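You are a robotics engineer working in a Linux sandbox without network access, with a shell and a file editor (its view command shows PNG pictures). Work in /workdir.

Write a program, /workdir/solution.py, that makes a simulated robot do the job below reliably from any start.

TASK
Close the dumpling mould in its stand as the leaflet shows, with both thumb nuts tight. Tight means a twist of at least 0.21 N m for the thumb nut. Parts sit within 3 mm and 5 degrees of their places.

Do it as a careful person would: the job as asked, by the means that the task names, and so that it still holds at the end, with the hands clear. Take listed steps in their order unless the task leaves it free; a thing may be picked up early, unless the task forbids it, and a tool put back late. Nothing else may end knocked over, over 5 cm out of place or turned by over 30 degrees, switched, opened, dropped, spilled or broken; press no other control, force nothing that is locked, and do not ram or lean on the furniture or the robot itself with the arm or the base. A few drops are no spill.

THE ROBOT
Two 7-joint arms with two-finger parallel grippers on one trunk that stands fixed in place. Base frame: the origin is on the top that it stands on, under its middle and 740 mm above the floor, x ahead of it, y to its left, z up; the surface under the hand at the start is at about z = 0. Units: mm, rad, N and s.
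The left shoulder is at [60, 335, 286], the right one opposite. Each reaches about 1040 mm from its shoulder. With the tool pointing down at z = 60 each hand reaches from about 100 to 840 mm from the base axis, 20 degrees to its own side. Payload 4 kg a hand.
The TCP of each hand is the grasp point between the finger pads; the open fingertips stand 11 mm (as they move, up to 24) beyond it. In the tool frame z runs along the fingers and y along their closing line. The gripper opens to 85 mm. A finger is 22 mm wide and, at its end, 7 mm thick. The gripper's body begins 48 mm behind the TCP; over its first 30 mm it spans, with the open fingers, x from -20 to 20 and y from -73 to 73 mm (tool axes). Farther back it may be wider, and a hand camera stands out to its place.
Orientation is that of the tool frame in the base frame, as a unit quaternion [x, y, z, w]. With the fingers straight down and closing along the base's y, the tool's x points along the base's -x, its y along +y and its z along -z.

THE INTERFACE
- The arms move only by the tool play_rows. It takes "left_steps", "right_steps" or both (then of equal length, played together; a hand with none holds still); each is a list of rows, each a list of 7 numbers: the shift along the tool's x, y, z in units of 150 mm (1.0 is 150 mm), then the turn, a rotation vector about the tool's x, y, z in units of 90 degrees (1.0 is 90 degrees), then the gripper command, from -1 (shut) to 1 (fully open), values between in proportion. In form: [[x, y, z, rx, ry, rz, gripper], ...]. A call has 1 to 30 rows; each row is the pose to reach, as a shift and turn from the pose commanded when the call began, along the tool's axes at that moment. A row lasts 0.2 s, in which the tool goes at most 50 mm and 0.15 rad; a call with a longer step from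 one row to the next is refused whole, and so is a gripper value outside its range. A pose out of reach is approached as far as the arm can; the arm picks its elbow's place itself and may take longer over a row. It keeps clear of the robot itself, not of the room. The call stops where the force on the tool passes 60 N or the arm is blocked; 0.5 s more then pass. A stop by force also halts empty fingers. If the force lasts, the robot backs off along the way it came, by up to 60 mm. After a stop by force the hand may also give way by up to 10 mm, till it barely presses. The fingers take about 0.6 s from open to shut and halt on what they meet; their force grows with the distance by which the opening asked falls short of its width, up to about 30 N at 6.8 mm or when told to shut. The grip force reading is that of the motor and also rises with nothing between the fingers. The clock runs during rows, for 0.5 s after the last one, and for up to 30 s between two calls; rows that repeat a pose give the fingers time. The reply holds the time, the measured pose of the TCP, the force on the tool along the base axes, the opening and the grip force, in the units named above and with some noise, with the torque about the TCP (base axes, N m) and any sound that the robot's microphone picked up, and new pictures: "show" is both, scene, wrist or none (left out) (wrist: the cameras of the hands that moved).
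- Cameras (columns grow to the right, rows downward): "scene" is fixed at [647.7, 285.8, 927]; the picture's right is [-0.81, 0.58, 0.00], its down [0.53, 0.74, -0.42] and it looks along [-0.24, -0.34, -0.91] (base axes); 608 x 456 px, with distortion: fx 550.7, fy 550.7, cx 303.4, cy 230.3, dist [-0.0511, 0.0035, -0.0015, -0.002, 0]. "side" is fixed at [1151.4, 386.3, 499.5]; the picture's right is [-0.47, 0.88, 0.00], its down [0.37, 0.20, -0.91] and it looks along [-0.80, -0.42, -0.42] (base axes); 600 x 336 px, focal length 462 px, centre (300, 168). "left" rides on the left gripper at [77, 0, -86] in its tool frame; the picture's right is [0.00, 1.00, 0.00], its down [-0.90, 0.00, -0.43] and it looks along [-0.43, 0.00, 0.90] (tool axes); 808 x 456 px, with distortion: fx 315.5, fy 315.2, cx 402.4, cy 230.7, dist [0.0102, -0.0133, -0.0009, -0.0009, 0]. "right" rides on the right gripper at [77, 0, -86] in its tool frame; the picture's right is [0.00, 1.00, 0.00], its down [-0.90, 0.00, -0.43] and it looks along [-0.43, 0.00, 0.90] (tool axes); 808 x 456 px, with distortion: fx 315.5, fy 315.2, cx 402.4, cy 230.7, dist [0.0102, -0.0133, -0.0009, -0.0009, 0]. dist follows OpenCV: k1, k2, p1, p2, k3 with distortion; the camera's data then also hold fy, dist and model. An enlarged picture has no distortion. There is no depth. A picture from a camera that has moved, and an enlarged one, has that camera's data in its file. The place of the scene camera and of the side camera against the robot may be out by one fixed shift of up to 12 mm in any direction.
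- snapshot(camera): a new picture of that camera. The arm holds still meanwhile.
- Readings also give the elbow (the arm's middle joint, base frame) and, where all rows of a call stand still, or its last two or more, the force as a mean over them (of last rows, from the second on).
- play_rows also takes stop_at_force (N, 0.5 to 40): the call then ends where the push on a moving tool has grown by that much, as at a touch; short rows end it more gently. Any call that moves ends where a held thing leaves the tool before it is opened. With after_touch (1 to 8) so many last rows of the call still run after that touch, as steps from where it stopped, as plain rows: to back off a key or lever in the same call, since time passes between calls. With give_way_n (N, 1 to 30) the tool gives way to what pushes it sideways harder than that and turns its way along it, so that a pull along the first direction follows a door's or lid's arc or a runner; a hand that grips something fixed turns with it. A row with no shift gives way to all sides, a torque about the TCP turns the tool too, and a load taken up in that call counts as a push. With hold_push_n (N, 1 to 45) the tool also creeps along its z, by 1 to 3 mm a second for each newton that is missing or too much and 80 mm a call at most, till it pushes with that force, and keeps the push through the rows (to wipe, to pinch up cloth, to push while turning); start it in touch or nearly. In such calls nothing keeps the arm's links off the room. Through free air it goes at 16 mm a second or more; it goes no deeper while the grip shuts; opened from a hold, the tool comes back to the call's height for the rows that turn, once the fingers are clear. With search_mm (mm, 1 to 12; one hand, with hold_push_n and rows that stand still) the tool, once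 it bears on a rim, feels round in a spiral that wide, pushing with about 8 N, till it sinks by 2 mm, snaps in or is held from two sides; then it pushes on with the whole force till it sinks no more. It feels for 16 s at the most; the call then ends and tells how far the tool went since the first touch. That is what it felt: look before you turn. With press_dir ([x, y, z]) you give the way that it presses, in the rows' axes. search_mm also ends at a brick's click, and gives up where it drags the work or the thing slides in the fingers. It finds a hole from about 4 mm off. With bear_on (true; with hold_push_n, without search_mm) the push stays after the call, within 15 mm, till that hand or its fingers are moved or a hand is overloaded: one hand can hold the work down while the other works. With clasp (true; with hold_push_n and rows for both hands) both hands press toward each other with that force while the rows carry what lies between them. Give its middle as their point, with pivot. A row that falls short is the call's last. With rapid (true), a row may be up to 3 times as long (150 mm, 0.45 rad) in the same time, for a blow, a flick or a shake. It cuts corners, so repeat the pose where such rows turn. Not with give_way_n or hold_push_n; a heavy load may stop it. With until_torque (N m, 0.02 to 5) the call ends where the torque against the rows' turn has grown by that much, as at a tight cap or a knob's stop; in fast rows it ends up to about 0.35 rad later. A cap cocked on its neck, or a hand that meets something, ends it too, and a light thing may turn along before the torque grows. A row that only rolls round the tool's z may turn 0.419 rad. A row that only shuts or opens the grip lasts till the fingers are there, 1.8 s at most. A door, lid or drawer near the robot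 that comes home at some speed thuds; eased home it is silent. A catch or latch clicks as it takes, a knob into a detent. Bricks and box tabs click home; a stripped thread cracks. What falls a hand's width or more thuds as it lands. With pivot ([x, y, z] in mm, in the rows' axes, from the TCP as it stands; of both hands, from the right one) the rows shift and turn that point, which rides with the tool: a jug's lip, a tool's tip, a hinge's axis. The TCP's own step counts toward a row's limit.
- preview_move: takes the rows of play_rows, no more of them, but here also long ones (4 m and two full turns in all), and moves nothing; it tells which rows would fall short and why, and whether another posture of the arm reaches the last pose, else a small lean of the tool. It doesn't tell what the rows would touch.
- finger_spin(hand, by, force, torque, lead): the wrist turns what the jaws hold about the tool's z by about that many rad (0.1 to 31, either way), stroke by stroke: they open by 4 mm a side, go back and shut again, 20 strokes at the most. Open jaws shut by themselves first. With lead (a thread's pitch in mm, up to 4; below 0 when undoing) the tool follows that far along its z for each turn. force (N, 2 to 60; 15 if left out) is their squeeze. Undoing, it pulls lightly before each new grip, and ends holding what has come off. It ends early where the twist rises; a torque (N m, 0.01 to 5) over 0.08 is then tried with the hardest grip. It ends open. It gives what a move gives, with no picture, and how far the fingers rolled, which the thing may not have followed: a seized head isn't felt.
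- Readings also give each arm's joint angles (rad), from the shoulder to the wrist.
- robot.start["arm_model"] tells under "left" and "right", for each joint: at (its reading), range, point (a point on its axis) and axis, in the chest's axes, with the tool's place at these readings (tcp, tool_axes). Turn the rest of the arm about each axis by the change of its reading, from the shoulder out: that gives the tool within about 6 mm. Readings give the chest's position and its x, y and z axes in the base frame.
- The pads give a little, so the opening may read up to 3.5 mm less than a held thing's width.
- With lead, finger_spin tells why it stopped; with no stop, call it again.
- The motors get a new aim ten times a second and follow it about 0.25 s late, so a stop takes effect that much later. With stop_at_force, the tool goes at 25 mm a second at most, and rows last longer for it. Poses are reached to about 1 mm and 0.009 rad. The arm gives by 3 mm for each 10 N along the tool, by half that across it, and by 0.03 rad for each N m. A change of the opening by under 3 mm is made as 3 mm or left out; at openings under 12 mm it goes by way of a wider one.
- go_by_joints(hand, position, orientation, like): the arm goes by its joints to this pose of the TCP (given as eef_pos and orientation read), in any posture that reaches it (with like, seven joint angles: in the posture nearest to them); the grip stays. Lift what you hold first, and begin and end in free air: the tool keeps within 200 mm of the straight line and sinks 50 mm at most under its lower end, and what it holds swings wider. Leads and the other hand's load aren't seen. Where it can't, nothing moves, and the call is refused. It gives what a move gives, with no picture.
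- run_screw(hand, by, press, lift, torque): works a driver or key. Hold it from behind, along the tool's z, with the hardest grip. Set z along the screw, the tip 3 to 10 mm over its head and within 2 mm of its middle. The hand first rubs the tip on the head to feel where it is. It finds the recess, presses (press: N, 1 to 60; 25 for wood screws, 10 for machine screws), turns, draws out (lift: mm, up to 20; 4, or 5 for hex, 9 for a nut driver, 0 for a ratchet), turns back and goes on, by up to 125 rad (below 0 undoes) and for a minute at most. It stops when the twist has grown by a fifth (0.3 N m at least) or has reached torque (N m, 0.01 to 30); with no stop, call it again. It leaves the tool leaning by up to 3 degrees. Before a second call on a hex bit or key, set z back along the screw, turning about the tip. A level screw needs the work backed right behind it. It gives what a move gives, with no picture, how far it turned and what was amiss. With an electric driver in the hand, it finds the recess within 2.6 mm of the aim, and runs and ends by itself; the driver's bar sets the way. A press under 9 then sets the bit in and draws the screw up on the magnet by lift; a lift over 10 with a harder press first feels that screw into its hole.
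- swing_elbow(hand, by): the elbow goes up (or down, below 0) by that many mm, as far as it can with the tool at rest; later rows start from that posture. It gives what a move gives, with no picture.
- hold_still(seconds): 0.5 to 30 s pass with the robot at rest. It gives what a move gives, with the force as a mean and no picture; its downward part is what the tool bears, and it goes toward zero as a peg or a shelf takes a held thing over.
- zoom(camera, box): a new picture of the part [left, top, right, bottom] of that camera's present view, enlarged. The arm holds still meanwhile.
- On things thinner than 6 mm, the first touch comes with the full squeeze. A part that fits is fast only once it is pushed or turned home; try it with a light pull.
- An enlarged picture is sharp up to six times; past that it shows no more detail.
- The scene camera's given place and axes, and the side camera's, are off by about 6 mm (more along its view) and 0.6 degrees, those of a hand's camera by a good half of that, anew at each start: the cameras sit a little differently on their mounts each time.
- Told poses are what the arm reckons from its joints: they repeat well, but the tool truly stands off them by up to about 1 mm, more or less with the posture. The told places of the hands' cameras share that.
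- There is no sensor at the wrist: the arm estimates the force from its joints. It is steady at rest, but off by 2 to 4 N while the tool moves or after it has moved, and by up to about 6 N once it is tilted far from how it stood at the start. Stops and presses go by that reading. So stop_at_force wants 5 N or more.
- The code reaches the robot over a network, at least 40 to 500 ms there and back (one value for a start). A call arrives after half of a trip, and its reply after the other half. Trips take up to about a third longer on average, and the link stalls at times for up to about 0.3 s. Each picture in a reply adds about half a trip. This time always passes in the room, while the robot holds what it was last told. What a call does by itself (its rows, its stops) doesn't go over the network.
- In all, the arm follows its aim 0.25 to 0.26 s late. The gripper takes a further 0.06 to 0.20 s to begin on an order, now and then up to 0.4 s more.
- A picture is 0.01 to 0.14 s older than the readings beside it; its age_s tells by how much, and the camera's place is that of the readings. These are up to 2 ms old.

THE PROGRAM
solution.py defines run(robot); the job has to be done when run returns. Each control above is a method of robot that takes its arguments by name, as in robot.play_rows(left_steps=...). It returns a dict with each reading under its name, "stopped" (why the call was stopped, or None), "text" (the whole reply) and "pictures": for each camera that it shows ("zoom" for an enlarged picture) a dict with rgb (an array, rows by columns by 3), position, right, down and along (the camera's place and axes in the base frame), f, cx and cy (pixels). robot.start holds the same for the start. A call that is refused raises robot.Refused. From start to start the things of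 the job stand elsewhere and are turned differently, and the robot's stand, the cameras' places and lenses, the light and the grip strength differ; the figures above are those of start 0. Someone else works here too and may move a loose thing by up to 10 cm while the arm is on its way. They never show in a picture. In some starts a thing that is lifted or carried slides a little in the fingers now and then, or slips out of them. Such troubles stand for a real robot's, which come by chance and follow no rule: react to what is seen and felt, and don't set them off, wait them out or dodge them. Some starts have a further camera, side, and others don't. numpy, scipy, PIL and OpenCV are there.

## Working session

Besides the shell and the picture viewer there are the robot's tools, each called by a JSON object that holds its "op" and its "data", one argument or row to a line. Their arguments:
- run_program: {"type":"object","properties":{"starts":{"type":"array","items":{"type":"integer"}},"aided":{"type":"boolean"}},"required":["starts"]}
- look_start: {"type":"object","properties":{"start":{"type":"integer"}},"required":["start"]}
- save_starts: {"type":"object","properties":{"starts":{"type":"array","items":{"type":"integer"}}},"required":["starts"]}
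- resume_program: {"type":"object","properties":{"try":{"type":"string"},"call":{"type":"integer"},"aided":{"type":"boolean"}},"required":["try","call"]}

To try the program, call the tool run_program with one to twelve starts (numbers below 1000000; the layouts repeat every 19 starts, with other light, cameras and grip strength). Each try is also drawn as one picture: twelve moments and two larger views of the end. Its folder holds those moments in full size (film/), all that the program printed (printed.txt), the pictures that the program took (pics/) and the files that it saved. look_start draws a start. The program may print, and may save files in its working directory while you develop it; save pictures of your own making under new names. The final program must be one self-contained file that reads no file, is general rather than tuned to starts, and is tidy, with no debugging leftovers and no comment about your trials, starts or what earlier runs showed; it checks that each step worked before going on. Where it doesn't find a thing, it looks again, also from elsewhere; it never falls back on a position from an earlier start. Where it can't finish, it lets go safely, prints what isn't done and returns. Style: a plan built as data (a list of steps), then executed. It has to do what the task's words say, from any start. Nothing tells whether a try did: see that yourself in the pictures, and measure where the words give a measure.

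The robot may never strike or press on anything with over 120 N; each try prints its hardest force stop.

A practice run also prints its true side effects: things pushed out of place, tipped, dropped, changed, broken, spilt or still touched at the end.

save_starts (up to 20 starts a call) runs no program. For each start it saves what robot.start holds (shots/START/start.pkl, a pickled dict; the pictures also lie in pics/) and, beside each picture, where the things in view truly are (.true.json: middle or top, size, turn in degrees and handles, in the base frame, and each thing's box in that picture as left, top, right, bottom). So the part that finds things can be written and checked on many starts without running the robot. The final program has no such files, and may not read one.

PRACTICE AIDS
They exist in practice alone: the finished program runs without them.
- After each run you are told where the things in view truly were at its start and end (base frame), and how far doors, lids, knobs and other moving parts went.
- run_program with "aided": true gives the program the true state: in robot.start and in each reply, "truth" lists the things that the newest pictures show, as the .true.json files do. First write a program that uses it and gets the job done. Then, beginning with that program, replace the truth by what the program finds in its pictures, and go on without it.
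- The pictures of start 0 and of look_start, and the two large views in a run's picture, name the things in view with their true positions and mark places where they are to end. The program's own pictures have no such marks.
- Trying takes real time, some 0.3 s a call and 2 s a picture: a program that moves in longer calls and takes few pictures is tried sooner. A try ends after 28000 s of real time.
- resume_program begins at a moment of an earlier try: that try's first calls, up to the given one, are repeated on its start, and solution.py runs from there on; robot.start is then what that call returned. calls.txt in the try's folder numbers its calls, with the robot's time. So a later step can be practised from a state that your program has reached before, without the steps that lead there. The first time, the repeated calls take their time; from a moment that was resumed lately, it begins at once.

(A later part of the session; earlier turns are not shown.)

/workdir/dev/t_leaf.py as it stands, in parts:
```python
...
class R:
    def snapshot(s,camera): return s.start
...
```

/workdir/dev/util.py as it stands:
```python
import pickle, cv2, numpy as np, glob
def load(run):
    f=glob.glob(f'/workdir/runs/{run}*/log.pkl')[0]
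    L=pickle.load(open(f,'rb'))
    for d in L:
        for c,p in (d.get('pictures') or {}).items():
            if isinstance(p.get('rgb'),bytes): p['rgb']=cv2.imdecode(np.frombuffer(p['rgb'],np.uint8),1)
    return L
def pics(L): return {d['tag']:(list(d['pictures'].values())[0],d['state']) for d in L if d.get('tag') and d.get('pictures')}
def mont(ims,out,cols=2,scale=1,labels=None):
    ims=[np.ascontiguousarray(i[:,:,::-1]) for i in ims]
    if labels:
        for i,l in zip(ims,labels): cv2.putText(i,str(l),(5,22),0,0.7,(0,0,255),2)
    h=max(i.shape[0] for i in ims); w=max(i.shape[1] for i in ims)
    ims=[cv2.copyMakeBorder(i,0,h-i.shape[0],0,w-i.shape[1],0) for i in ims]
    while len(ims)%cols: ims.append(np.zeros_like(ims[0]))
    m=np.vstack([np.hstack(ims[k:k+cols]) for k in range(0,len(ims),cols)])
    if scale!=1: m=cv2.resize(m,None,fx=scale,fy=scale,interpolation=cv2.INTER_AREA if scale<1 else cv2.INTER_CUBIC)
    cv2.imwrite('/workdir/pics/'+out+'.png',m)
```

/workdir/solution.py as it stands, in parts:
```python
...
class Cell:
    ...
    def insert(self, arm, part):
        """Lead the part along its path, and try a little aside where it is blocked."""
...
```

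View /workdir/pics/a.png

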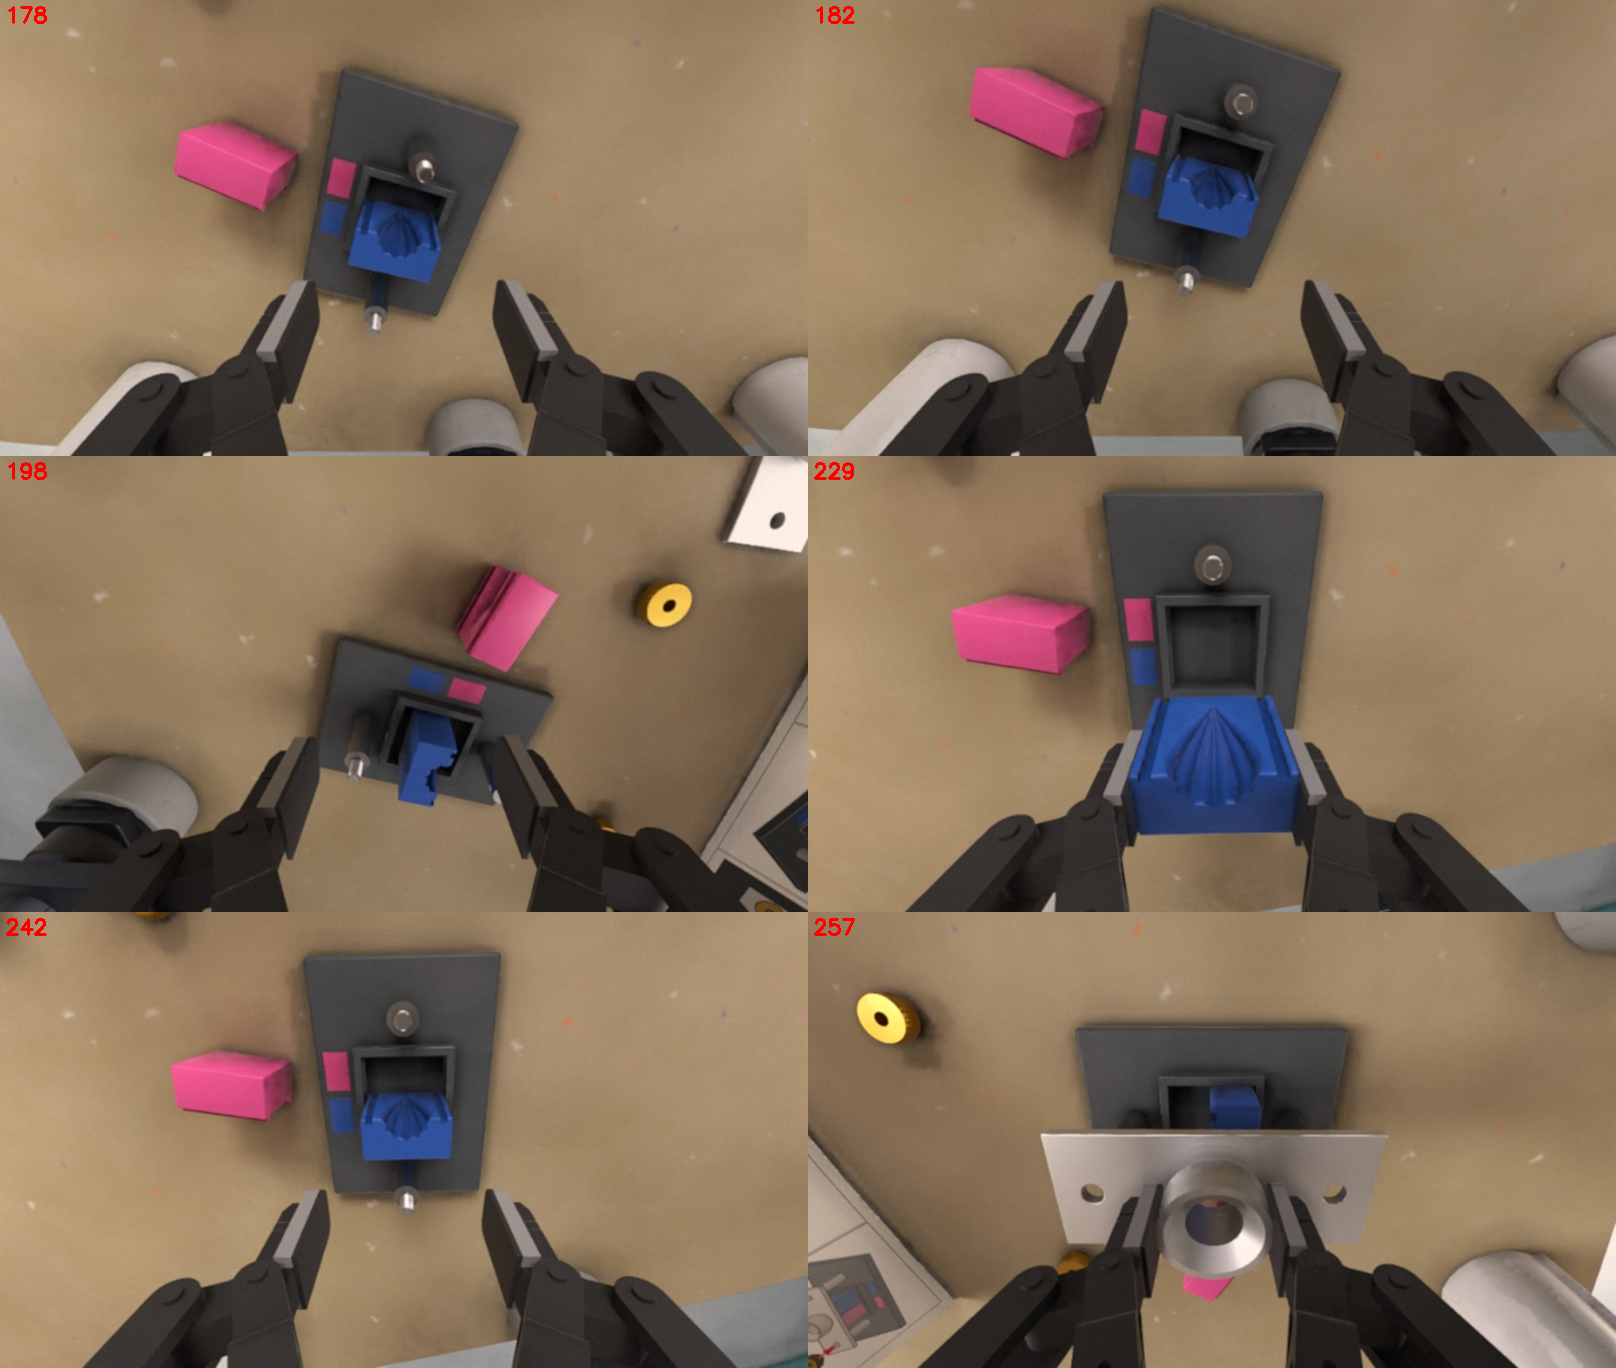

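```bash
cd /workdir/dev; cat devlog.py | head -80; python3 - <<'E'
from util import *
L=load('034_start408')
print(type(L), len(L))
e=L[160]; print(type(e), e.keys() if isinstance(e,dict) else len(e))
E
sed -n 40,172p ../runs/034_start408/trace.txt | grep -v best_of | cut -c1-190
```

```text
# ---- development only
import pickle as _pk, time as _time
np.set_printoptions(suppress=True,precision=2,linewidth=200)
_LOG=[]
def _show(F): return np.r_[F[:3,3],yaw_of(F)/DEG,tilt_of(F)/DEG]
class _Spy:
    def __init__(s,r): s._r=r; s.start=r.start; s.Refused=r.Refused; s.state={k:v for k,v in r.start.items() if k not in('pictures','text','truth')}; s.n=0; s.t=0; s.old={}
    def resume(s,run,upto):
        import glob
        folder=glob.glob(f'/workdir/runs/{run}*')[0]
        L=_pk.load(open(folder+'/log.pkl','rb'))
        s.start=_pk.load(open(folder+'/start.pkl','rb')) if glob.glob(folder+'/start.pkl') else _pk.load(open('/workdir/shots/'+folder.split('start')[-1]+'/start.pkl','rb'))
        s.old={d['n']:d for d in L if d['n']<=upto}
    def __getattr__(s,name):
        f=getattr(s._r,name)
        def g(**kw):
            if s.n+1 in s.old:
                d=s.old[s.n+1]; assert d['call']==name,(d['n'],d['call'],name)
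                r=dict(d['state'],stopped=d['stopped'],text=d['text'] or '',truth=d['truth'],pictures={c:dict(p,rgb=cv2.imdecode(np.frombuffer(p['rgb'],np.uint8),1)) for c,p in d.get('pictures',{}).items()})
                if s.n+1==len(s.old): print('======== live from here')
            else:
                if s.n>globals().get('MAX_CALLS',1100) or _time.process_time()>globals().get('MAX_CPU',700): raise SystemError('experiment cap')
                r=f(**kw)
            s.n+=1; s.t=r.get('t',s.t)
            if 'left_eef_pos' in r: s.state={k:v for k,v in r.items() if k not in('pictures','text','truth')}
            d={'call':name,'n':s.n,'kw':kw,'state':s.state,'stopped':r.get('stopped'),'truth':r.get('truth'),'text':r.get('text') if name!='play_rows' or r.get('stopped') or 'sound' in r.get('text','') or 'reach' in r.get('text','') else None}
            if r.get('pictures'):
                d['tag']=s.n; d['pictures']={c:dict(p,rgb=cv2.imencode('.png',p['rgb'])[1].tobytes()) for c,p in r['pictures'].items()}
            _LOG.append(d)
            if r.get('stopped'): print(f'      [{s.n}] STOPPED',r['stopped'][:150])
            for k in r:
                if 'sound' in k or 'heard' in k: print(f'      [{s.n}] {k}',r[k])
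            return r
        return g
_SPY=[None]
def _fmt(x):
    if isinstance(x,Arm): return x.hand
    if isinstance(x,(Shape,Part)): return x.name
    if isinstance(x,Fit): return f'Fit({_show(x.frame)} q{x.quality:.2f} n{x.count})'
    if isinstance(x,Grasp): return f'Grasp({_show(x.tool@DOWN)} w{x.width} m{x.margin} c{x.cost:.1f})'
    if isinstance(x,Body): return f'Body({_show(x.frame)})'
    if isinstance(x,np.ndarray): return str(_show(x if x[2,2]>0 else x@DOWN)) if x.shape==(4,4) else str(x)
    if isinstance(x,(list,tuple)): return '('+', '.join(_fmt(v) for v in x)+')'
    if isinstance(x,(float,np.floating)): return f'{x:.2f}'
    if isinstance(x,(int,str,bool,np.bool_)) or x is None: return str(x)
    return '_'
def _trace(cls,name,after=None):
    f=getattr(cls,name,None)
    if f is None: return
    def g(self,*a,**k):
        s=_SPY[0]; args=', '.join(_fmt(x) for x in (a[:1] if name=='reach' else a))
        try: r=f(self,*a,**k)
        except Trouble as e:
            print(f'  [{s.n} t{s.t:.0f}] {name}({args}) !! {e}'); raise
        print(f'  [{s.n} t{s.t:.0f}] {name}({args}) -> {_fmt(r)}', after(self,*a) if after else '')
        return r
    setattr(cls,name,g)
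def _arm(c,arm,*a): return f'at {_show(arm.tool@DOWN)} q {arm.joints} droop {arm.chain.droop(arm.joints):.0f} gap {arm.gap}'
_trace(Cell,'find_leaflet')
_trace(Cell,'look_over',lambda c,_:_fmt(c.stand)+_fmt(c.loose))
_trace(Cell,'reach',_arm)
_trace(Cell,'calibrate',lambda c,arm:f'{arm.mount[:3]} {arm.mount[3:]/DEG} {_fmt(c.stand)}')
for _n in('sight_stand','refresh','inspect','approach','put_down','confirm','recover','place','insert','tighten','study','check_unmoved','overview','spot','has_got_in'): _trace(Cell,_n)
_trace(Cell,'pick',_arm)
_trace(Arm,'unwind',lambda a:f'{a.joints}')
_cf=Arm.can_follow
def _c(arm,p):
    r=_cf(arm,p)
    if not r: print('    preview:',_LOG[-1]['text'][-260:])
    return r
Arm.can_follow=_c
_trace(Cell,'sight_load',lambda c,arm,v:f'hold {untwist(arm.load.hold@DOWN)[:3]} {untwist(DOWN@arm.load.hold)[3:]/DEG}')
_trace(Arm,'feel',lambda arm,t,*a:f'err {arm.tool[:3,3]-t[:3,3]} F {_SPY[0].state[arm.hand+"_force"]}')
for _n in('locate','blot','best_of'):
    def _w(f,_n=_n):
        def g(*a):
            t=_time.process_time(); r=f(*a)
            print(f'    {_n} -> {_fmt(r)} ({_time.process_time()-t:.1f}s)')
            if _n=='locate':
                tr=[d['truth'] for d in _LOG if d.get('truth')]
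<class 'list'> 601
<class 'dict'> dict_keys(['call', 'n', 'kw', 'state', 'stopped', 'truth', 'text'])
  [33 t47] feel([281.17  78.2   72.69 163.71   0.48]) -> True err [ 0.43 -0.   -0.09] F [0.0, -0.1, 0.7]
  [34 t47] sight_load(left, _) -> Body([281.13  77.95  30.67 163.89   0.33]) hold [ 0.07  0.56 41.93] [0.09 0.89 0.33]
  [34 t47] sight_stand(_, (Body([281.13  77.95  30.67 163.89   0.33]))) -> Fit([269.95  80.92  -0.04 163.97   0.01] q0.89 n153) 
  [36 t50] feel([281.22  78.19  62.13 163.64   0.9 ]) -> True err [-0.12 -0.09 -0.03] F [0.0, -0.5, 1.6]
  [37 t52] feel([281.22  78.19  57.93 163.64   0.9 ]) -> True err [-0.62 -0.19 -0.13] F [0.7, 0.0, 1.9]
  [38 t53] feel([283.81  77.44  57.93 163.64   0.9 ]) -> True err [ 0.09  0.26 -0.63] F [-0.9, 0.2, 0.8]
  [39 t55] feel([283.81  77.44  54.93 163.64   0.9 ]) -> True err [-0.11  0.26 -0.13] F [-0.4, 0.2, 1.8]
  [40 t55] sight_load(left, _) -> Body([283.46  77.7   12.93 164.15   0.58]) hold [ 0.55  0.21 41.87] [0.24 1.64 0.48]
  [40 t55] insert(left, pink half) -> None 
  [44 t59] sight_stand(_) -> Fit([269.89  81.02   0.07 163.94   0.01] q0.77 n219) 
  [44 t59] confirm(_, pink half) -> 0.98 
  [44 t59] place(pink half) -> None 
  [44 t59] has_got_in(blue half) -> False 
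  [46 t63] reach(left) -> True at [ 504.6  -160.4   145.2  -129.84    0.23] q [ 0.74  1.01 -0.28  0.76  0.24  1.38 -1.81] droop 5 gap 62.1
  [47 t63] refresh(_, [ 505. -160.]) -> ((blue half, [ 488.38 -151.62   -0.02 -150.51    0.01]), (thumb nut, [442.1  -38.84  -0.     0.     0.  ])) 
  [50 t71] reach(left) -> True at [ 487.9  -152.1   145.5    29.43    0.34] q [ 0.55  1.08 -0.9   0.87  0.77  1.45  1.43] droop 47 gap 62.1
  [51 t71] refresh(_, [ 488.38 -151.62]) -> ((blue half, [ 488.58 -151.39   -0.04   32.68    0.  ]), (thumb nut, [441.62 -38.94  -0.     0.     0.  ])) 
  [51 t71] inspect(left, blue half, [ 505.  -160.     0.    50.4    0. ]) -> [ 488.58 -151.39   -0.04   32.68    0.  ] 
  [55 t83] reach(left) -> True at [ 488.4  -151.4    78.2  -147.48    0.16] q [ 0.94  1.01  0.24  0.97 -0.22  1.19 -1.29] droop 3 gap 69.9
  [55 t83] approach(blue half, [ 488.58 -151.39   -0.04   32.68    0.  ]) -> (left, Grasp([  0.    0.   40.2 180.    0. ] w52 m18 c0.0), True) 
  [56 t83] check_unmoved(left, blue half, [ 488.58 -151.39   -0.04   32.68    0.  ]) -> [ 487.82 -151.73   -0.09   28.85    0.01] 
  [58 t87] feel([ 487.82 -151.74   40.11 -151.15    0.01]) -> True err [-0.12  0.14  0.19] F [0.4, 0.0, 1.7]
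  [59 t87] check_unmoved(left, blue half, [ 487.82 -151.73   -0.09   28.85    0.01]) -> [ 487.83 -151.97   -0.15   28.74    0.02] 
  [61 t91] pick(left, blue half, [ 488.58 -151.39   -0.04   32.68    0.  ], Grasp([  0.    0.   40.2 180.    0. ] w52 m18 c0.0)) -> None at [ 488.4  -151.4    67.4  -151.29    0.16] q [ 0.93
      [63] STOPPED stopped in row 13 (left hand): the held thing left the tool; the commanded pose is now the measured one
  [63 t95] reach(left) !! the blue half slipped out of the fingers
  [63 t95] insert(left, blue half) !! the blue half slipped out of the fingers
  [63 t95] place(blue half) !! the blue half slipped out of the fingers
Could not slide the blue half down beside it: the blue half slipped out of the fingers.
  [65 t97] recover(None) -> None 
  [65 t97] has_got_in(blue half) -> False 
  [67 t99] reach(left) -> True at [346.2   -7.1  144.9  180.     0.11] q [ 0.93  0.5   0.09  1.77 -0.06  0.88 -0.81] droop 0 gap 49.9
  [68 t99] refresh(_, [346.3  -7.3]) -> ((thumb nut, [442.32 -37.32   0.01  -0.     0.  ]), (thumb nut, [425.99 184.34  -0.01   0.     0.  ])) 
  [68 t99] inspect(left, blue half, [346.3  -7.3   0.    0.    0. ]) -> None 
    blot -> (0.92, [354.3 -43.3  20. ]) (0.0s)
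  [71 t102] reach(left) -> True at [354.4  -42.6  144.9  180.     0.26] q [ 0.96  0.56  0.09  1.65 -0.06  0.94 -0.85] droop 0 gap 49.9
  [72 t102] refresh(_, [354.3 -43.3]) -> ((thumb nut, [442.01 -37.45   0.02  -0.01   0.  ])) 
  [72 t102] inspect(left, blue half, [354.3 -43.3   0.  180.    0. ]) -> None 
  [74 t104] reach(left) -> True at [424.7  -43.1  145.3  180.     0.16] q [ 0.85  0.65  0.09  1.48 -0.07  1.02 -0.74] droop 0 gap 69.9
  [77 t108] reach(left) -> True at [ 354.9  -113.5   145.     90.16    0.16] q [ 0.8   0.7  -0.32  1.43  0.24  1.05  0.4 ] droop 6 gap 69.9
  [80 t112] reach(left) -> True at [284.3  -43.3  144.8    0.     0.46] q [ 0.52  0.62 -0.77  1.78  0.51  0.95  1.64] droop 27 gap 69.9
  [84 t122] reach(left) -> True at [354.    27.   145.2  -90.08   0.16] q [ 1.14  0.48  0.48  1.85 -0.29  0.87 -2.09] droop 6 gap 69.9
    blot -> (0.91, [350.3 -43.3   2. ]) (0.1s)
    locate -> (0.93, [376.44 -39.98  13.     9.57  90.  ]) (1.3s)
      truth [([352.0, -44.0, 13.0], -170.0, 90)] mine [350.8 -44.3  13. ] up [-0.99 -0.17  0.  ]
  [85 t122] study(left, blue half, [354.3 -43.3  20. ], [346.3  -7.3   0.    0.    0. ]) -> [376.44 -39.98  13.     9.57  90.  ] 
  [85 t122] reach(left) -> False at [354.    27.   145.2  -90.08   0.16] q [ 1.14  0.48  0.48  1.85 -0.29  0.87 -2.09] droop 6 gap 69.9
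  [85 t122] reach(left) -> False at [354.    27.   145.2  -90.08   0.16] q [ 1.14  0.48  0.48  1.85 -0.29  0.87 -2.09] droop 6 gap 69.9
  [85 t122] reach(left) -> False at [354.    27.   145.2  -90.08   0.16] q [ 1.14  0.48  0.48  1.85 -0.29  0.87 -2.09] droop 6 gap 69.9
  [85 t122] reach(left) -> False at [354.    27.   145.2  -90.08   0.16] q [ 1.14  0.48  0.48  1.85 -0.29  0.87 -2.09] droop 6 gap 69.9
  [88 t141] reach(left) -> True at [354.6  -64.8   51.    99.65  42.24] q [ 1.02  1.26 -0.16  0.75  0.35  1.84  0.25] droop 2 gap 69.9
  [88 t141] approach(blue half, [376.44 -39.98  13.     9.57  90.  ]) -> (left, Grasp([10.55  4.5  26.   48.   90.  ] w52 m18 c16.4), False) 
  [89 t141] check_unmoved(left, blue half, [376.44 -39.98  13.     9.57  90.  ]) -> [376.44 -39.98  13.     9.57  90.  ] 
  [91 t145] feel([350.05 -39.87  23.55  99.57  42.  ]) -> True err [-0.45  0.07  0.25] F [-1.8, -2.3, -1.2]
  [92 t145] check_unmoved(left, blue half, [376.44 -39.98  13.     9.57  90.  ]) -> [376.44 -39.98  13.     9.57  90.  ] 
  [94 t149] pick(left, blue half, [376.44 -39.98  13.     9.57  90.  ], Grasp([10.55  4.5  26.   48.   90.  ] w52 m18 c16.4)) -> None at [352.3  -52.8   46.    99.73  41.98] q [ 1.01  1.24 -
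  [97 t159] reach(left) -> True at [ 385.8  -121.3    53.7  -170.53   42.22] q [ 0.61  1.23 -0.15  0.82 -0.39  1.6  -0.78] droop 2 gap 52.4
  [98 t162] feel([ 385.77 -121.46   20.9  -170.43   42.06]) -> False err [-0.17 -0.14  3.1 ] F [2.0, -0.4, 9.1]
  [101 t167] put_down(left) -> None 
  [103 t170] reach(left) -> True at [385.6  -95.1  145.4  -80.59   0.26] q [ 1.2   0.7   0.49  1.44 -0.35  1.08 -2.38] droop 10 gap 62.3
  [104 t170] refresh(_, [385.8  -94.64]) -> ((thumb nut, [441.66 -37.62  -0.     0.     0.  ])) 
  [104 t170] inspect(left, blue half, [385.8  -94.64  12.86  99.35  89.94]) -> None 
    blot -> (0.91, [ 389.8  -118.64   20.  ]) (0.0s)
  [107 t173] reach(left) -> True at [ 389.3  -118.6   144.7   -80.76    0.26] q [ 1.2   0.75  0.48  1.34 -0.36  1.13 -2.41] droop 11 gap 62.3
  [108 t173] refresh(_, [ 389.8  -118.64]) -> ((thumb nut, [441.64 -37.65   0.01  -0.     0.  ])) 
  [108 t173] inspect(left, blue half, [ 389.8  -118.64    0.    -80.63    0.  ]) -> None 
  [110 t176] reach(left) -> True at [377.8  -49.1  145.4  -80.59   0.11] q [ 1.18  0.63  0.49  1.59 -0.34  1.01 -2.32] droop 9 gap 70.4
  [113 t180] reach(left) -> True at [ 459.   -107.8   145.   -170.94    0.26] q [ 0.87  0.8   0.08  1.17 -0.07  1.17 -0.94] droop 0 gap 70.4
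  [116 t184] reach(left) -> True at [ 401.5  -187.6   145.     99.33    0.16] q [ 0.87  0.9  -0.28  1.02  0.23  1.26  0.29] droop 5 gap 70.4
  [119 t188] reach(left) -> True at [ 320.8  -130.2   145.2     9.52    0.36] q [ 0.68  0.77 -0.67  1.44  0.51  1.11  1.53] droop 27 gap 70.4
    blot -> (0.92, [ 389.8  -118.64    2.  ]) (0.1s)
    locate -> (0.94, [385.3  -95.53  13.    99.97  90.  ]) (1.4s)
      truth [([390.0, -121.0, 13.0], -79.0, 90)] mine [ 389.8  -121.14   13.  ] up [ 0.17 -0.98  0.  ]
  [120 t188] study(left, blue half, [ 389.8  -118.64   20.  ], [385.8  -94.64  12.86  99.35  89.94]) -> [385.3  -95.53  13.    99.97  90.  ] 
  [120 t188] reach(left) -> False at [ 320.8  -130.2   145.2     9.52    0.36] q [ 0.68  0.77 -0.67  1.44  0.51  1.11  1.53] droop 27 gap 70.4
  [123 t198] reach(left) -> True at [319.2  659.4  379.7  121.08   0.11] q [-0.77  0.25  0.18  1.34 -0.04  1.56  1.98] droop 0 gap 70.4
  [125 t203] reach(right) -> True at [269.5   81.7  144.6  -82.46   0.11] q [ 0.73  0.61 -0.56  1.68  0.38  0.96  0.26] droop 15 gap 85.1
  [126 t203] sight_stand(_) -> Fit([270.7   83.81   5.32 163.65   0.21] q0.93 n262) 
  [128 t208] reach(right) -> True at [ 271.4    83.8   144.8  -162.64    0.26] q [ 0.97  0.55 -0.19  1.68  0.12  0.92 -0.9 ] droop 2 gap 85.1
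  [129 t208] sight_stand(_) -> Fit([272.54  80.54   5.29 163.64   0.33] q0.88 n268) 
  [131 t212] reach(right) -> True at [272.7   80.1  145.1  117.58   0.41] q [ 1.2   0.53  0.15  1.71 -0.1   0.9  -2.09] droop 1 gap 85.1
  [132 t212] sight_stand(_) -> Fit([269.68  78.38   5.29 163.59   0.26] q0.74 n217) 
  [132 t212] calibrate(right) -> None [-0.33  0.75  5.99] [ 0.21 -0.24 -0.11] [269.77  81.16   0.01 163.64   0.  ]
  [134 t218] reach(right) -> True at [ 395.3  -156.     52.1   100.     42.09] q [-0.24  0.79 -0.21  2.11 -0.96  0.7  -0.44] droop 4 gap 70.4
  [134 t218] approach(blue half, [385.3  -95.53  13.    99.97  90.  ]) -> (right, Grasp([10.55  0.   35.5   0.   48.  ] w52 m18 c8.4), False) 
  [135 t218] check_unmoved(right, blue half, [385.3  -95.53  13.    99.97  90.  ]) -> [385.3  -95.53  13.    99.97  90.  ] 
  [137 t222] feel([ 391.45 -130.5    23.55   99.97   42.  ]) -> True err [-0.25  0.5  -0.65] F [0.5, 0.3, 0.3]
  [138 t222] check_unmoved(right, blue half, [385.3  -95.53  13.    99.97  90.  ]) -> [385.3  -95.53  13.    99.97  90.  ] 
  [140 t226] pick(right, blue half, [385.3  -95.53  13.    99.97  90.  ], Grasp([10.55  0.   35.5   0.   48.  ] w52 m18 c8.4)) -> None at [ 393.5  -142.9    45.4   100.     42.01] q [-0.22  
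  [142 t231] reach(right) -> True at [ 388.4  -108.9    64.8    99.76   47.83] q [ 1.41  1.08  0.74  1.56  0.    1.22 -2.21] droop 47 gap 52.0
      [143] STOPPED stopped in row 10 (right hand): the force on the tool changed by as much as was asked; the commanded pose now lies on the row's line, as far along as 
  [143 t234] feel([ 388.35 -109.38   32.01   99.91   47.91]) -> False err [ 0.65 -0.52  3.79] F [-0.3, 0.4, 1.2]
  [146 t238] put_down(right) -> None 
  [148 t239] reach(right) -> True at [ 389.6  -119.2   144.8    99.82    0.16] q [ 0.98  0.44  0.57  1.95 -0.31  0.84 -1.65] droop 8 gap 62.1
  [149 t239] refresh(_, [ 389.95 -119.33]) -> ((blue half, [ 389.98 -119.93   -0.02  100.04    0.  ]), (thumb nut, [441.94 -38.62   0.01   0.     0.  ])) 
  [149 t239] inspect(right, blue half, [ 389.95 -119.33   -0.12   99.83    0.04]) -> [ 389.98 -119.93   -0.02  100.04    0.  ] 
  [151 t243] reach(right) -> True at [ 389.8  -120.2    77.6    99.82    0.11] q [ 0.91  0.57  0.48  2.02 -0.42  0.65 -1.55] droop 9 gap 69.9
  [151 t243] approach(blue half, [ 389.98 -119.93   -0.02  100.04    0.  ]) -> (right, Grasp([ 0.   0.  40.2  0.   0. ] w52 m18 c0.0), True) 
  [152 t243] check_unmoved(right, blue half, [ 389.98 -119.93   -0.02  100.04    0.  ]) -> [ 390.02 -120.12   -0.13   99.8     0.02] 
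```

```bash
cd /workdir/dev; python3 - <<'E'
from util import *
np.set_printoptions(suppress=True,precision=2,linewidth=200)
L=load('034_start408')
for d in L[155:168]:
    s=d['state']
    print(d['n'],d['call'],s['t'],s['right_eef_pos'],s['right_orientation'],s['right_joint angles'],s['right_finger_gap'],s['right_force'],s['right_elbow'], (d['text'] or '')[:400] if d['call']!='snapshot' else '')
for n in (44,68,126,132,149,152,155,171,173,178):
    t=L[n-1]['truth']
    print(n,[(x['name'],x.get('middle')) for x in (t or []) if 'half' in x['name']] if isinstance(t,list) else t)
for n in (159,160,161):
    r=np.array(L[n-1]['kw']['right_steps']); print(n); print(r[:,:6]*[150,150,150,90,90,90])
E
```

```text
156 play_rows 248.8 [390.3, -120.0, 39.8] [0.765, -0.644, 0.003, -0.001] [0.866, 0.646, 0.421, 2.053, -0.492, 0.536, -1.492] 52.0 [0.8, 1.1, 0.1] [230.1, -139.9, 620.1] 
157 play_rows 250.3 [390.6, -119.9, 67.5] [0.765, -0.644, 0.002, -0.001] [0.902, 0.586, 0.471, 2.035, -0.443, 0.614, -1.532] 52.0 [-0.6, -0.7, -1.6] [211.1, -149.1, 635.0] 
158 preview_move 250.3 [390.6, -119.9, 67.5] [0.765, -0.644, 0.002, -0.001] [0.902, 0.586, 0.471, 2.035, -0.443, 0.614, -1.532] 52.0 [-0.6, -0.7, -1.6] [211.1, -149.1, 635.0] every row is in reach
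159 play_rows 259.3 [280.2, -149.9, 65.8] [0.993, 0.121, 0.003, 0.0] [0.677, 0.422, -0.009, 2.358, 0.021, 0.356, -0.461] 52.0 [2.2, 0.5, -0.8] [197.9, -226.1, 670.0] 
160 play_rows 264.3 [276.8, -116.4, 67.2] [0.145, 0.989, -0.002, 0.0] [0.229, 0.576, -0.74, 2.272, 0.764, 0.56, 1.286] 52.0 [-0.1, -0.2, -1.7] [281.0, -286.0, 641.3] 
161 play_rows 267.8 [254.5, 89.0, 138.7] [0.139, 0.99, 0.007, 0.005] [0.628, 0.688, -0.813, 1.705, 0.593, 0.993, 1.203] 52.4 [-1.5, -3.2, 27.4] [277.8, -180.9, 613.9] 
162 play_rows 269.3 [256.7, 86.8, 139.2] [0.14, 0.99, 0.003, 0.001] [0.618, 0.691, -0.817, 1.698, 0.586, 1.004, 1.216] 52.4 [1.6, 1.6, 4.7] [280.0, -181.8, 612.9] 
163 play_rows 270.9 [256.6, 87.1, 138.8] [0.141, 0.99, 0.003, 0.0] [0.62, 0.693, -0.817, 1.698, 0.586, 1.005, 1.216] 62.3 [0.6, 1.8, -1.4] [280.0, -182.1, 612.0] 
164 play_rows 272.2 [256.0, 84.8, 176.5] [0.141, 0.99, -0.001, -0.003] [0.593, 0.648, -0.857, 1.641, 0.529, 1.105, 1.265] 62.3 [1.9, -1.3, -0.3] [271.0, -196.9, 623.9] 
165 play_rows 273.4 [255.9, 84.9, 175.3] [0.141, 0.99, -0.001, -0.003] [0.593, 0.649, -0.855, 1.642, 0.531, 1.103, 1.264] 72.5 [1.6, -0.8, 0.6] [272.1, -196.0, 623.9] 
166 play_rows 274.3 [255.8, 84.9, 175.4] [0.141, 0.99, -0.001, 0.002] [0.6, 0.646, -0.852, 1.646, 0.536, 1.101, 1.255] 72.5 [1.8, -1.5, 0.0] [269.8, -195.0, 625.0] 
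167 play_rows 276.6 [255.2, 84.7, 420.1] [0.141, 0.99, 0.0, 0.002] [0.653, 0.487, -0.925, 1.031, 0.396, 1.785, 1.429] 72.5 [0.9, 1.0, 1.3] [217.0, -218.9, 659.9] 
168 go_by_joints 281.4 [320.9, -660.7, 420.0] [1.0, 0.0, 0.001, -0.002] [-0.873, 0.262, 0.051, 1.189, -0.017, 1.693, 0.92] 72.5 [1.1, 0.9, -1.9] [126.0, -417.0, 692.0] t: 281.4
left_eef_pos: [319.4, 659.5, 379.6]
left_orientation: [0.871, -0.492, -0.001, 0.0]
left_force: [-1.4, 0.0, 2.9]
left_ft_torque: [0.02, -0.28, -0.01]
left_finger_gap: 70.4
left_finger_force: 0.1
left_joint angles: [-0.771, 0.25, 0.183, 1.339, -0.044, 1.557, 1.977]
left_elbow: [131.0, 407.0, 693.1]
right_eef_pos: [320.9, -660.7, 420.0]
right_orientation: [1.0, 0.0, 0.001, -0.002]
right_forc
44 [('pink mould half', None), ('blue mould half', None)]
68 [('pink mould half', None), ('blue mould half', None)]
126 [('pink mould half', None), ('blue mould half', None)]
132 [('pink mould half', None), ('blue mould half', None)]
149 [('pink mould half', None), ('blue mould half', None)]
152 [('pink mould half', None), ('blue mould half', None)]
155 [('pink mould half', None), ('blue mould half', None)]
171 [('pink mould half', None), ('blue mould half', None)]
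173 [('pink mould half', None), ('blue mould half', None)]
178 [('pink mould half', None), ('blue mould half', None)]
159
[[  0.    -0.01  -5.78  -0.    -0.    -0.  ]
 [  1.35  14.2   -5.8   -0.    -0.    -0.  ]
 [  2.69  28.42  -5.2   -0.    -0.    -0.  ]
 [  4.04  42.63  -5.22  -0.    -0.    -0.  ]
 [  5.38  56.84  -5.25  -0.    -0.    -0.  ]
 [  6.72  71.06  -4.64  -0.    -0.    -0.  ]
 [  8.07  85.27  -4.67  -0.    -0.    -0.  ]
 [  9.41  99.48  -4.69  -0.    -0.    -0.  ]
 [ 10.75 113.7   -1.84  -0.    -0.    -0.  ]
 [ 10.75 113.7    1.04   0.01  -0.01  -7.87]
 [ 10.75 113.7    1.04   0.02  -0.02 -15.73]
 [ 10.75 113.7    1.04   0.04  -0.03 -23.6 ]
 [ 10.75 113.7    1.04   0.05  -0.04 -31.47]
 [ 10.75 113.7    1.04   0.07  -0.05 -39.33]
 [ 10.75 113.7    1.04   0.08  -0.07 -47.2 ]
 [ 10.75 113.7    1.04   0.09  -0.08 -55.06]
 [ 10.75 113.7    1.04   0.11  -0.1  -62.93]
 [ 10.75 113.7    1.04   0.12  -0.12 -70.8 ]
 [ 10.75 113.7    1.04   0.14  -0.13 -78.66]
 [ 10.75 113.7    1.04   0.15  -0.15 -86.53]
 [ 10.75 113.7    1.04   0.17  -0.18 -94.4 ]]
160
[[   0.     -0.      0.      0.02   -0.02   -7.87]
 [   0.     -0.      0.      0.04   -0.04  -15.73]
 [   0.     -0.      0.      0.06   -0.06  -23.6 ]
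 [   0.     -0.      0.      0.08   -0.08  -31.47]
 [   0.     -0.      0.      0.1    -0.11  -39.33]
 [   0.     -0.      0.      0.13   -0.13  -47.2 ]
 [   0.     -0.      0.      0.15   -0.16  -55.06]
 [   0.     -0.      0.      0.17   -0.18  -62.93]
 [   0.     -0.      0.      0.19   -0.21  -70.8 ]
 [   0.     -0.      0.      0.21   -0.24  -78.66]
 [   0.     -0.      0.      0.24   -0.27  -86.53]
 [   0.     -0.      0.      0.26   -0.3   -94.4 ]
 [   0.     -0.      0.      0.28   -0.33 -102.26]
 [   0.     -0.      0.      0.3    -0.37 -110.13]
 [   0.     -0.      0.      0.33   -0.41 -117.99]
 [   0.     -0.      0.      0.35   -0.44 -125.86]
 [   0.     -0.      0.      0.37   -0.48 -133.73]
 [   0.     -0.      0.      0.39   -0.53 -141.59]
 [   0.     -0.     -0.5     0.4    -0.57 -149.46]
 [   2.46  -16.69   -0.95    0.4    -0.57 -149.46]
 [   4.91  -33.37   -1.39    0.4    -0.57 -149.46]]
161
[[  6.36  15.62  -0.56  -0.    -0.    -0.  ]
 [ 12.73  31.23  -1.12  -0.    -0.    -0.  ]
 [ 19.09  46.85  -1.68  -0.    -0.    -0.  ]
 [ 25.46  62.46  -2.24  -0.    -0.    -0.  ]
 [ 31.82  78.08  -2.79  -0.    -0.    -0.  ]
 [ 38.24  93.61 -19.35  -0.    -0.    -0.  ]
 [ 44.7  109.06 -51.91  -0.    -0.    -0.  ]
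 [ 51.09 124.64 -60.47  -0.    -0.    -0.  ]
 [ 57.46 140.25 -61.03  -0.    -0.    -0.  ]
 [ 63.82 155.87 -61.59  -0.    -0.    -0.  ]
 [ 70.19 171.48 -62.15  -0.    -0.    -0.  ]
 [ 76.55 187.1  -62.2   -0.    -0.    -0.  ]
 [ 76.54 187.12 -57.15  -0.    -0.    -0.  ]
 [ 76.54 187.12 -57.15  -0.    -0.    -0.  ]]
```

```bash
cd /workdir/dev; python3 - <<'E'
from util import *
np.set_printoptions(suppress=True,precision=2,linewidth=200)
L=load('034_start408')
for n in (44,132,155,171,173,178):
    t=L[n-1]['truth']
    print(n,[{k:v for k,v in x.items() if k not in('box','size')} for x in (t or []) if 'half' in x['name']])
E
cd ..; ls runs/034_start408/film; grep -h "sight_load" runs/03[24]_start*/trace.txt | grep -o "hold \[.*" | awk '{gsub(/\[|\]/,""); print $0}' | sort -k4 -n | awk '{print}' | tail -40
```

```text
44 [{'name': 'pink mould half', 'centre': [282.0, 78.0, 40.0], 'yaw': 164.0, 'tilt': 0, 'foot_top_z': [14.0, 66.0]}, {'name': 'blue mould half', 'centre': [489.0, -151.0, 26.0], 'yaw': 31.0, 'tilt': 0, 'foot_top_z': [0.0, 52.0]}]
132 [{'name': 'pink mould half', 'centre': [282.0, 78.0, 40.0], 'yaw': 164.0, 'tilt': 0, 'foot_top_z': [14.0, 66.0]}, {'name': 'blue mould half', 'centre': [390.0, -121.0, 13.0], 'yaw': -79.0, 'tilt': 90, 'foot_top_z': [0.0, 26.0]}]
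155 [{'name': 'pink mould half', 'centre': [282.0, 78.0, 40.0], 'yaw': 164.0, 'tilt': 0, 'foot_top_z': [14.0, 66.0]}, {'name': 'blue mould half', 'centre': [391.0, -120.0, 26.0], 'yaw': 100.0, 'tilt': 0, 'foot_top_z': [0.0, 52.0]}]
171 [{'name': 'pink mould half', 'centre': [313.0, 182.0, 26.0], 'yaw': 154.0, 'tilt': 90, 'foot_top_z': [0.0, 52.0]}, {'name': 'blue mould half', 'centre': [266.0, 83.0, 40.0], 'yaw': -15.0, 'tilt': 0, 'foot_top_z': [14.0, 66.0]}]
173 [{'name': 'pink mould half', 'centre': [313.0, 182.0, 26.0], 'yaw': 154.0, 'tilt': 90, 'foot_top_z': [0.0, 52.0]}, {'name': 'blue mould half', 'centre': [266.0, 83.0, 40.0], 'yaw': -15.0, 'tilt': 0, 'foot_top_z': [14.0, 66.0]}]
178 [{'name': 'pink mould half', 'centre': [313.0, 182.0, 26.0], 'yaw': 154.0, 'tilt': 90, 'foot_top_z': [0.0, 52.0]}, {'name': 'blue mould half', 'centre': [266.0, 83.0, 40.0], 'yaw': -15.0, 'tilt': 0, 'foot_top_z': [14.0, 66.0]}]
00_0s.png
01_26s.png
02_76s.png
03_118s.png
04_180s.png
05_259s.png
06_393s.png
07_543s.png
08_679s.png
09_795s.png
10_986s.png
11_1108s.png
hold  1.96 -0.25 40.8  -0.13  0.66  0.48
hold -0.63  0.8  40.83   1.52   0.32 178.93
hold -0.91  0.93 40.83   0.56   0.19 179.13
hold -1.01  0.17 40.83   1.2    0.11 179.87
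hold  0.29  0.09 40.91 0.15 0.3  0.55
hold -0.64 -0.67 40.91 -0.25  0.08  0.19
hold  0.14  0.03 40.92  0.04  0.01 -0.01
hold  0.84  0.5  40.94  0.04 -0.31 -0.15
hold  0.97  0.11 40.95   -1.71   -0.22 -177.99
hold -0.24 -1.02 40.95 -0.26  0.35  0.16
hold  0.53  0.45 40.96 -0.45  0.13  0.08
hold  1.67  0.5  40.96   2.15  -0.08 179.84
hold -0.59 -1.07 40.97 -0.12  0.47 -0.6 
hold -0.66 -0.44 41.    0.05  0.46 -0.06
hold  2.04 -0.53 41.05 -0.21  0.71  0.3 
hold -0.01  0.71 41.05 -0.09 -1.2  -0.31
hold -0.67  0.88 41.07   0.49   0.32 179.33
hold -0.07  0.14 41.09   -1.13    0.47 -179.74
hold -1.13 -0.76 41.09 -0.15 -0.08 -0.01
hold -0.23 -0.15 41.12 0.09 0.43 0.03
hold  0.32  0.42 41.18 -0.33  0.   -0.08
hold -1.01 -0.63 41.2    -1.39    0.04 -179.52
hold  0.43  0.53 41.22 -0.12 -0.82 -0.18
hold  0.79  0.19 41.36   -1.05    0.09 -179.54
hold  1.18  0.09 41.38   -0.75    0.19 -179.65
hold  1.41  0.   41.4    -0.84    0.16 -179.65
hold -0.08 -0.95 41.42 -0.26  0.77  0.02
hold  0.03  0.04 41.44   -1.01   -0.35 -178.65
hold -0.3   0.43 41.5  0.13 0.46 0.24
hold  1.54 -0.75 41.51 -0.35  0.52 -0.27
hold -0.15 -0.34 41.54 0.02 1.13 0.28
hold -0.61 -0.3  41.69 -0.22  0.45  0.4 
hold  1.77 -0.17 41.75 -0.37  0.27 -0.37
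hold  0.55  0.21 41.87 0.24 1.64 0.48
hold  0.07  0.56 41.93 0.09 0.89 0.33
hold  2.45 -0.13 42.01 -0.09  1.46  0.33
hold  1.   -0.11 42.13 -0.13  1.02  0.39
hold  1.86 -0.59 42.22 -0.45  0.93  0.16
hold  0.28  0.17 42.52 0.02 0.36 0.29
hold  0.56  0.45 42.7  0.29 0.85 0.34
```

```bash
cd /workdir; python3 - <<'E'
import sys; sys.path.insert(0,'dev')
from util import *
L=load('034_start408')
rows=L[160]['kw']['right_steps']
open('solution.py','w').write('''
ROWS=%r
def run(robot):
    def show(r):
        print(r['t'],r['right_eef_pos'],r['right_force'],r['right_finger_gap'],r.get('stopped'),[(x['name'],x['centre'],x['yaw'],x['tilt']) for x in r.get('truth',[]) if 'half' in x['name']])
    show(robot.start)
    show(robot.snapshot(camera='right'))
    show(robot.play_rows(right_steps=ROWS[:7],show='wrist'))
'''%(rows,))
E
sed -n 158,163p runs/034_start408/calls.txt
```

```text
158 254.4 s preview_move
159 259.3 s play_rows
160 264.3 s play_rows
161 267.8 s play_rows
162 269.3 s play_rows
163 270.9 s play_rows
```

{"op": "resume_program", "data": {
  "try": "034_start408",
  "call": 160,
  "aided": true
}}

```text
start 408: the program crashed; ended at 265 s after 1 calls; force stops 0; side effects: mm blue is still touched; picture: runs/035_start408/film.png
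truly, at the start (base frame, mm): mould stand middle [271.0, 81.0, 41.0], turned 164.0 degrees; pink mould half middle [302.0, 207.0, 26.0], turned -164.0 degrees; blue mould half middle [489.0, -151.0, 26.0], turned 31.0 degrees; funnel plate middle [496.0, 289.0, 16.0], turned 84.0 degrees; thumb nut middle [428.0, 185.0, 9.0], turned -170.0 degrees; thumb nut middle [443.0, -38.0, 9.0], turned 107.0 degrees; leaflet middle [667.0, -11.0, 133.0], turned -90.0 degrees
truly, at the end (base frame, mm): mould stand middle [271.0, 81.0, 41.0], turned 164.0 degrees; pink mould half middle [282.0, 78.0, 40.0], turned 164.0 degrees; blue mould half middle [272.0, -115.0, 27.0], turned -16.0 degrees; funnel plate middle [496.0, 289.0, 16.0], turned 84.0 degrees; thumb nut middle [428.0, 185.0, 9.0], turned -170.0 degrees; thumb nut middle [443.0, -38.0, 9.0], turned 107.0 degrees; leaflet middle [667.0, -11.0, 133.0], turned -90.0 degrees
264.3 [276.8, -116.2, 67.2] [-0.1, -0.2, -1.7] 52.0 None [('pink mould half', [282.0, 78.0, 40.0], 164.0, 0), ('blue mould half', [272.0, -115.0, 27.0], -17.0, 0)]
Traceback (most recent call last):
  File "solution.py", line 7, in run
    show(robot.snapshot(camera='right'))
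    ~~~~^^^^^^^^^^^^^^^^^^^^^^^^^^^^^^^^
  File "solution.py", line 5, in show
    print(r['t'],r['right_eef_pos'],r['right_force'],r['right_finger_gap'],r.get('stopped'),[(x['name'],x['centre'],x['yaw'],x['tilt']) for x in r.get('truth',[]) if 'half' in x['name']])
          ~^^^^^
KeyError: 't'
```

```bash
cd /workdir/dev; sed -n 80,140p devlog.py; cat build.sh ed.py; cat faults.py par.py; cat t_grasp.py | head -50; cat util.py
```

```text
                tr=[d['truth'] for d in _LOG if d.get('truth')]
                if tr: print('      truth',[(x['centre'],x['yaw'],x['tilt']) for x in tr[-1] if x['name'][:4]==a[0].name[:4]],'mine',apply(r[1],a[0].solids[0].middle),'up',r[1][:3,2])
            return r
        return g
    globals()[_n]=_w(globals()[_n])
for _n in ('look_over','place','tighten','recover'):
    PLAN[:]=[s._replace(action=getattr(Cell,_n)) if s.action.__name__==_n else s for s in PLAN]
_roll=Arm.roll
def _r(arm,angle,**k):
    h=heading(arm.tool); _roll(arm,angle,**k); st=_SPY[0].state
    print(f'    roll {wrap(h-heading(arm.tool))/DEG:.0f} z {arm.tool[2,3]:.1f} T {st[arm.hand+"_ft_torque"][2]} F {st[arm.hand+"_force"]} q7 {arm.joints[6]:.2f}')
Arm.roll=_r
_trace(Arm,'meets_twist',lambda arm,*a:f'{_show(arm.tool@DOWN)} gap {arm.gap} q {arm.joints}')
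_trace(Cell,'boss_up')
_run=run
def run(robot):
    _SPY[0]=_Spy(robot); t0=_time.process_time()
    if 'RESUME' in globals(): _SPY[0].resume(*RESUME)
    _pk.dump(_SPY[0].start,open('start.pkl','wb'))
    import contextlib, io, sys
    out=open('trace.txt','w',buffering=1)
    try:
        with contextlib.redirect_stdout(out): _run(_SPY[0])
    except SystemError as e: print('CAPPED',e)
    finally:
        out.close(); print(''.join(l for l in open('trace.txt') if not l.startswith(' ')),end='')
        print('cpu',round(_time.process_time()-t0),'calls',_SPY[0].n)
        _pk.dump(_LOG,open('log.pkl','wb'))
#!/bin/bash
# build.sh [final | dev [extra files]]
cd /workdir/dev; mode=$1; shift
if [ "$mode" = final ]; then cat src/*.py > ../solution.py; else cat src/*.py "$@" devlog.py > ../solution.py; fi
python3 -m py_compile ../solution.py && wc -l ../solution.py; python3 -m pyflakes ../solution.py 2>/dev/null
def sub(path, old, new, count=1):
    path='/workdir/dev/'+path
    s=open(path).read(); assert old in s, (path, old); open(path,'w').write(s.replace(old,new,count))
def between(path, a, b, new):
    path='/workdir/dev/'+path
    s=open(path).read(); i=s.index(a); j=s.index(b,i); open(path,'w').write(s[:i]+new+s[j:])
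G,S,V,A,C,P=('src/'+n+'.py' for n in('1_geometry','2_shapes','3_vision','4_arms','5_cell','6_plan'))

# ---- fault injection
import random as _rnd
_DROPS={}; _follow=Arm.follow; _lowered=lowered; _R=[None]
def lowered(arm,route,bodies):
    return route if _R[0].random()<HIGH else _lowered(arm,route,bodies)
def _f(arm,poses):
    if _R[0] is None: _R[0]=_rnd.Random(float(arm.robot.start['left_eef_pos'][0])+SEED)
    r=_R[0]
    if arm.load and len(poses)>5:
        name=arm.load.shape.name; n=_DROPS.get(name,0)
        if n<(2 if name=='thumb nut' else 1) and r.random()<CHANCE:
            _DROPS[name]=n+1; k=r.randrange(len(poses)//3,len(poses)); w=arm.load.grasp.width; arm.load=None
            P=(poses+poses[-1:]*3)[:k+3]
            arm.play(P,[0]*(k-1)+[w+25]*4); arm.grip(0) if arm.tool[2,3]>120 else None
            raise Trouble(f'INJECTED drop of the {name} at {_show(arm.tool@DOWN)}')
    return _follow(arm,poses)
Arm.follow=_f
HIGH,CHANCE,SEED=0.3,0.8,5
import sys,re,glob,collections; sys.path.insert(0,'/workdir'); import solution as S, numpy as np, pickle
np.set_printoptions(suppress=True,precision=2,linewidth=200)
def cell(run,n):
    f='/workdir/runs/'+run; L={d['n']:d for d in pickle.load(open(f+'/log.pkl','rb'))}; st=pickle.load(open(f+'/start.pkl','rb'))
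    class R: start=st
    c=S.Cell(R,S.PARTS); tx=open(f+'/trace.txt').read()
    v=list(map(float,re.search(r'find_leaflet\(\) -> \[(.*?)\]',tx)[1].split())); c.leaflet=S.pose(*v[:3],v[3]*S.DEG)
    for m in re.finditer(r'\[(\d+) t\d+\] sight_stand\(.*-> Fit\(\[(.*?)\]',tx):
        if int(m[1])<=n: v=list(map(float,m[2].split())); c.stand=S.pose(*v[:2],0,v[3]*S.DEG)
    for a in c.arms: a.note(L[n]['state']); a.aim=a.tool
    return c,L
def frame(mid,up,shape,side=(0,0,1)):
    z=np.array(up,float); z/=np.linalg.norm(z); x=np.array(side,float); x-=z*(x@z); x/=np.linalg.norm(x); F=np.eye(4); F[:3,:3]=np.c_[x,np.cross(z,x),z]; F[:3,3]=mid; return F@S.pose(*-shape.solids[0].middle)
def why(c,F,shape):
    C=collections.Counter(); ok=[]
    for g in S.grasps(shape):
        tool=F@g.tool
        if S.tilt_of(tool@S.DOWN)>S.MOST_LEAN: continue
        if not S.is_open(F,g,[]): C['table']+=1; continue
        if not S.is_open(F,g,c.obstacles(F)): C['things']+=1; continue
        for a in c.arms:
            if not S.is_open(F,g,a.neighbours): C['robot']+=1
            elif a.chain.posture(tool) is None: C['kin']+=1
            elif a.wrist_at(tool,c.obstacles(F)+a.neighbours) is None: C['limb']+=1
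            elif not c.pick_choice(a,F,g): C['way']+=1
            else: C['ok']+=1; ok.append((a.hand,round(g.cost,1),round(S.tilt_of(tool@S.DOWN)/S.DEG)))
    print(dict(C),ok[:8])
if __name__=='__main__':
    c,L=cell('028_start237',100)
    for s in (1,-1): why(c,frame((176,8,13),(np.cos(2.79),np.sin(2.79),0),S.PINK,(0,0,s)),S.PINK)
import pickle, cv2, numpy as np, glob
def load(run):
    f=glob.glob(f'/workdir/runs/{run}*/log.pkl')[0]
    L=pickle.load(open(f,'rb'))
    for d in L:
        for c,p in (d.get('pictures') or {}).items():
            if isinstance(p.get('rgb'),bytes): p['rgb']=cv2.imdecode(np.frombuffer(p['rgb'],np.uint8),1)
    return L
def pics(L): return {d['tag']:(list(d['pictures'].values())[0],d['state']) for d in L if d.get('tag') and d.get('pictures')}
def mont(ims,out,cols=2,scale=1,labels=None):
    ims=[np.ascontiguousarray(i[:,:,::-1]) for i in ims]
    if labels:
        for i,l in zip(ims,labels): cv2.putText(i,str(l),(5,22),0,0.7,(0,0,255),2)
    h=max(i.shape[0] for i in ims); w=max(i.shape[1] for i in ims)
    ims=[cv2.copyMakeBorder(i,0,h-i.shape[0],0,w-i.shape[1],0) for i in ims]
    while len(ims)%cols: ims.append(np.zeros_like(ims[0]))
    m=np.vstack([np.hstack(ims[k:k+cols]) for k in range(0,len(ims),cols)])
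    if scale!=1: m=cv2.resize(m,None,fx=scale,fy=scale,interpolation=cv2.INTER_AREA if scale<1 else cv2.INTER_CUBIC)
    cv2.imwrite('/workdir/pics/'+out+'.png',m)
```

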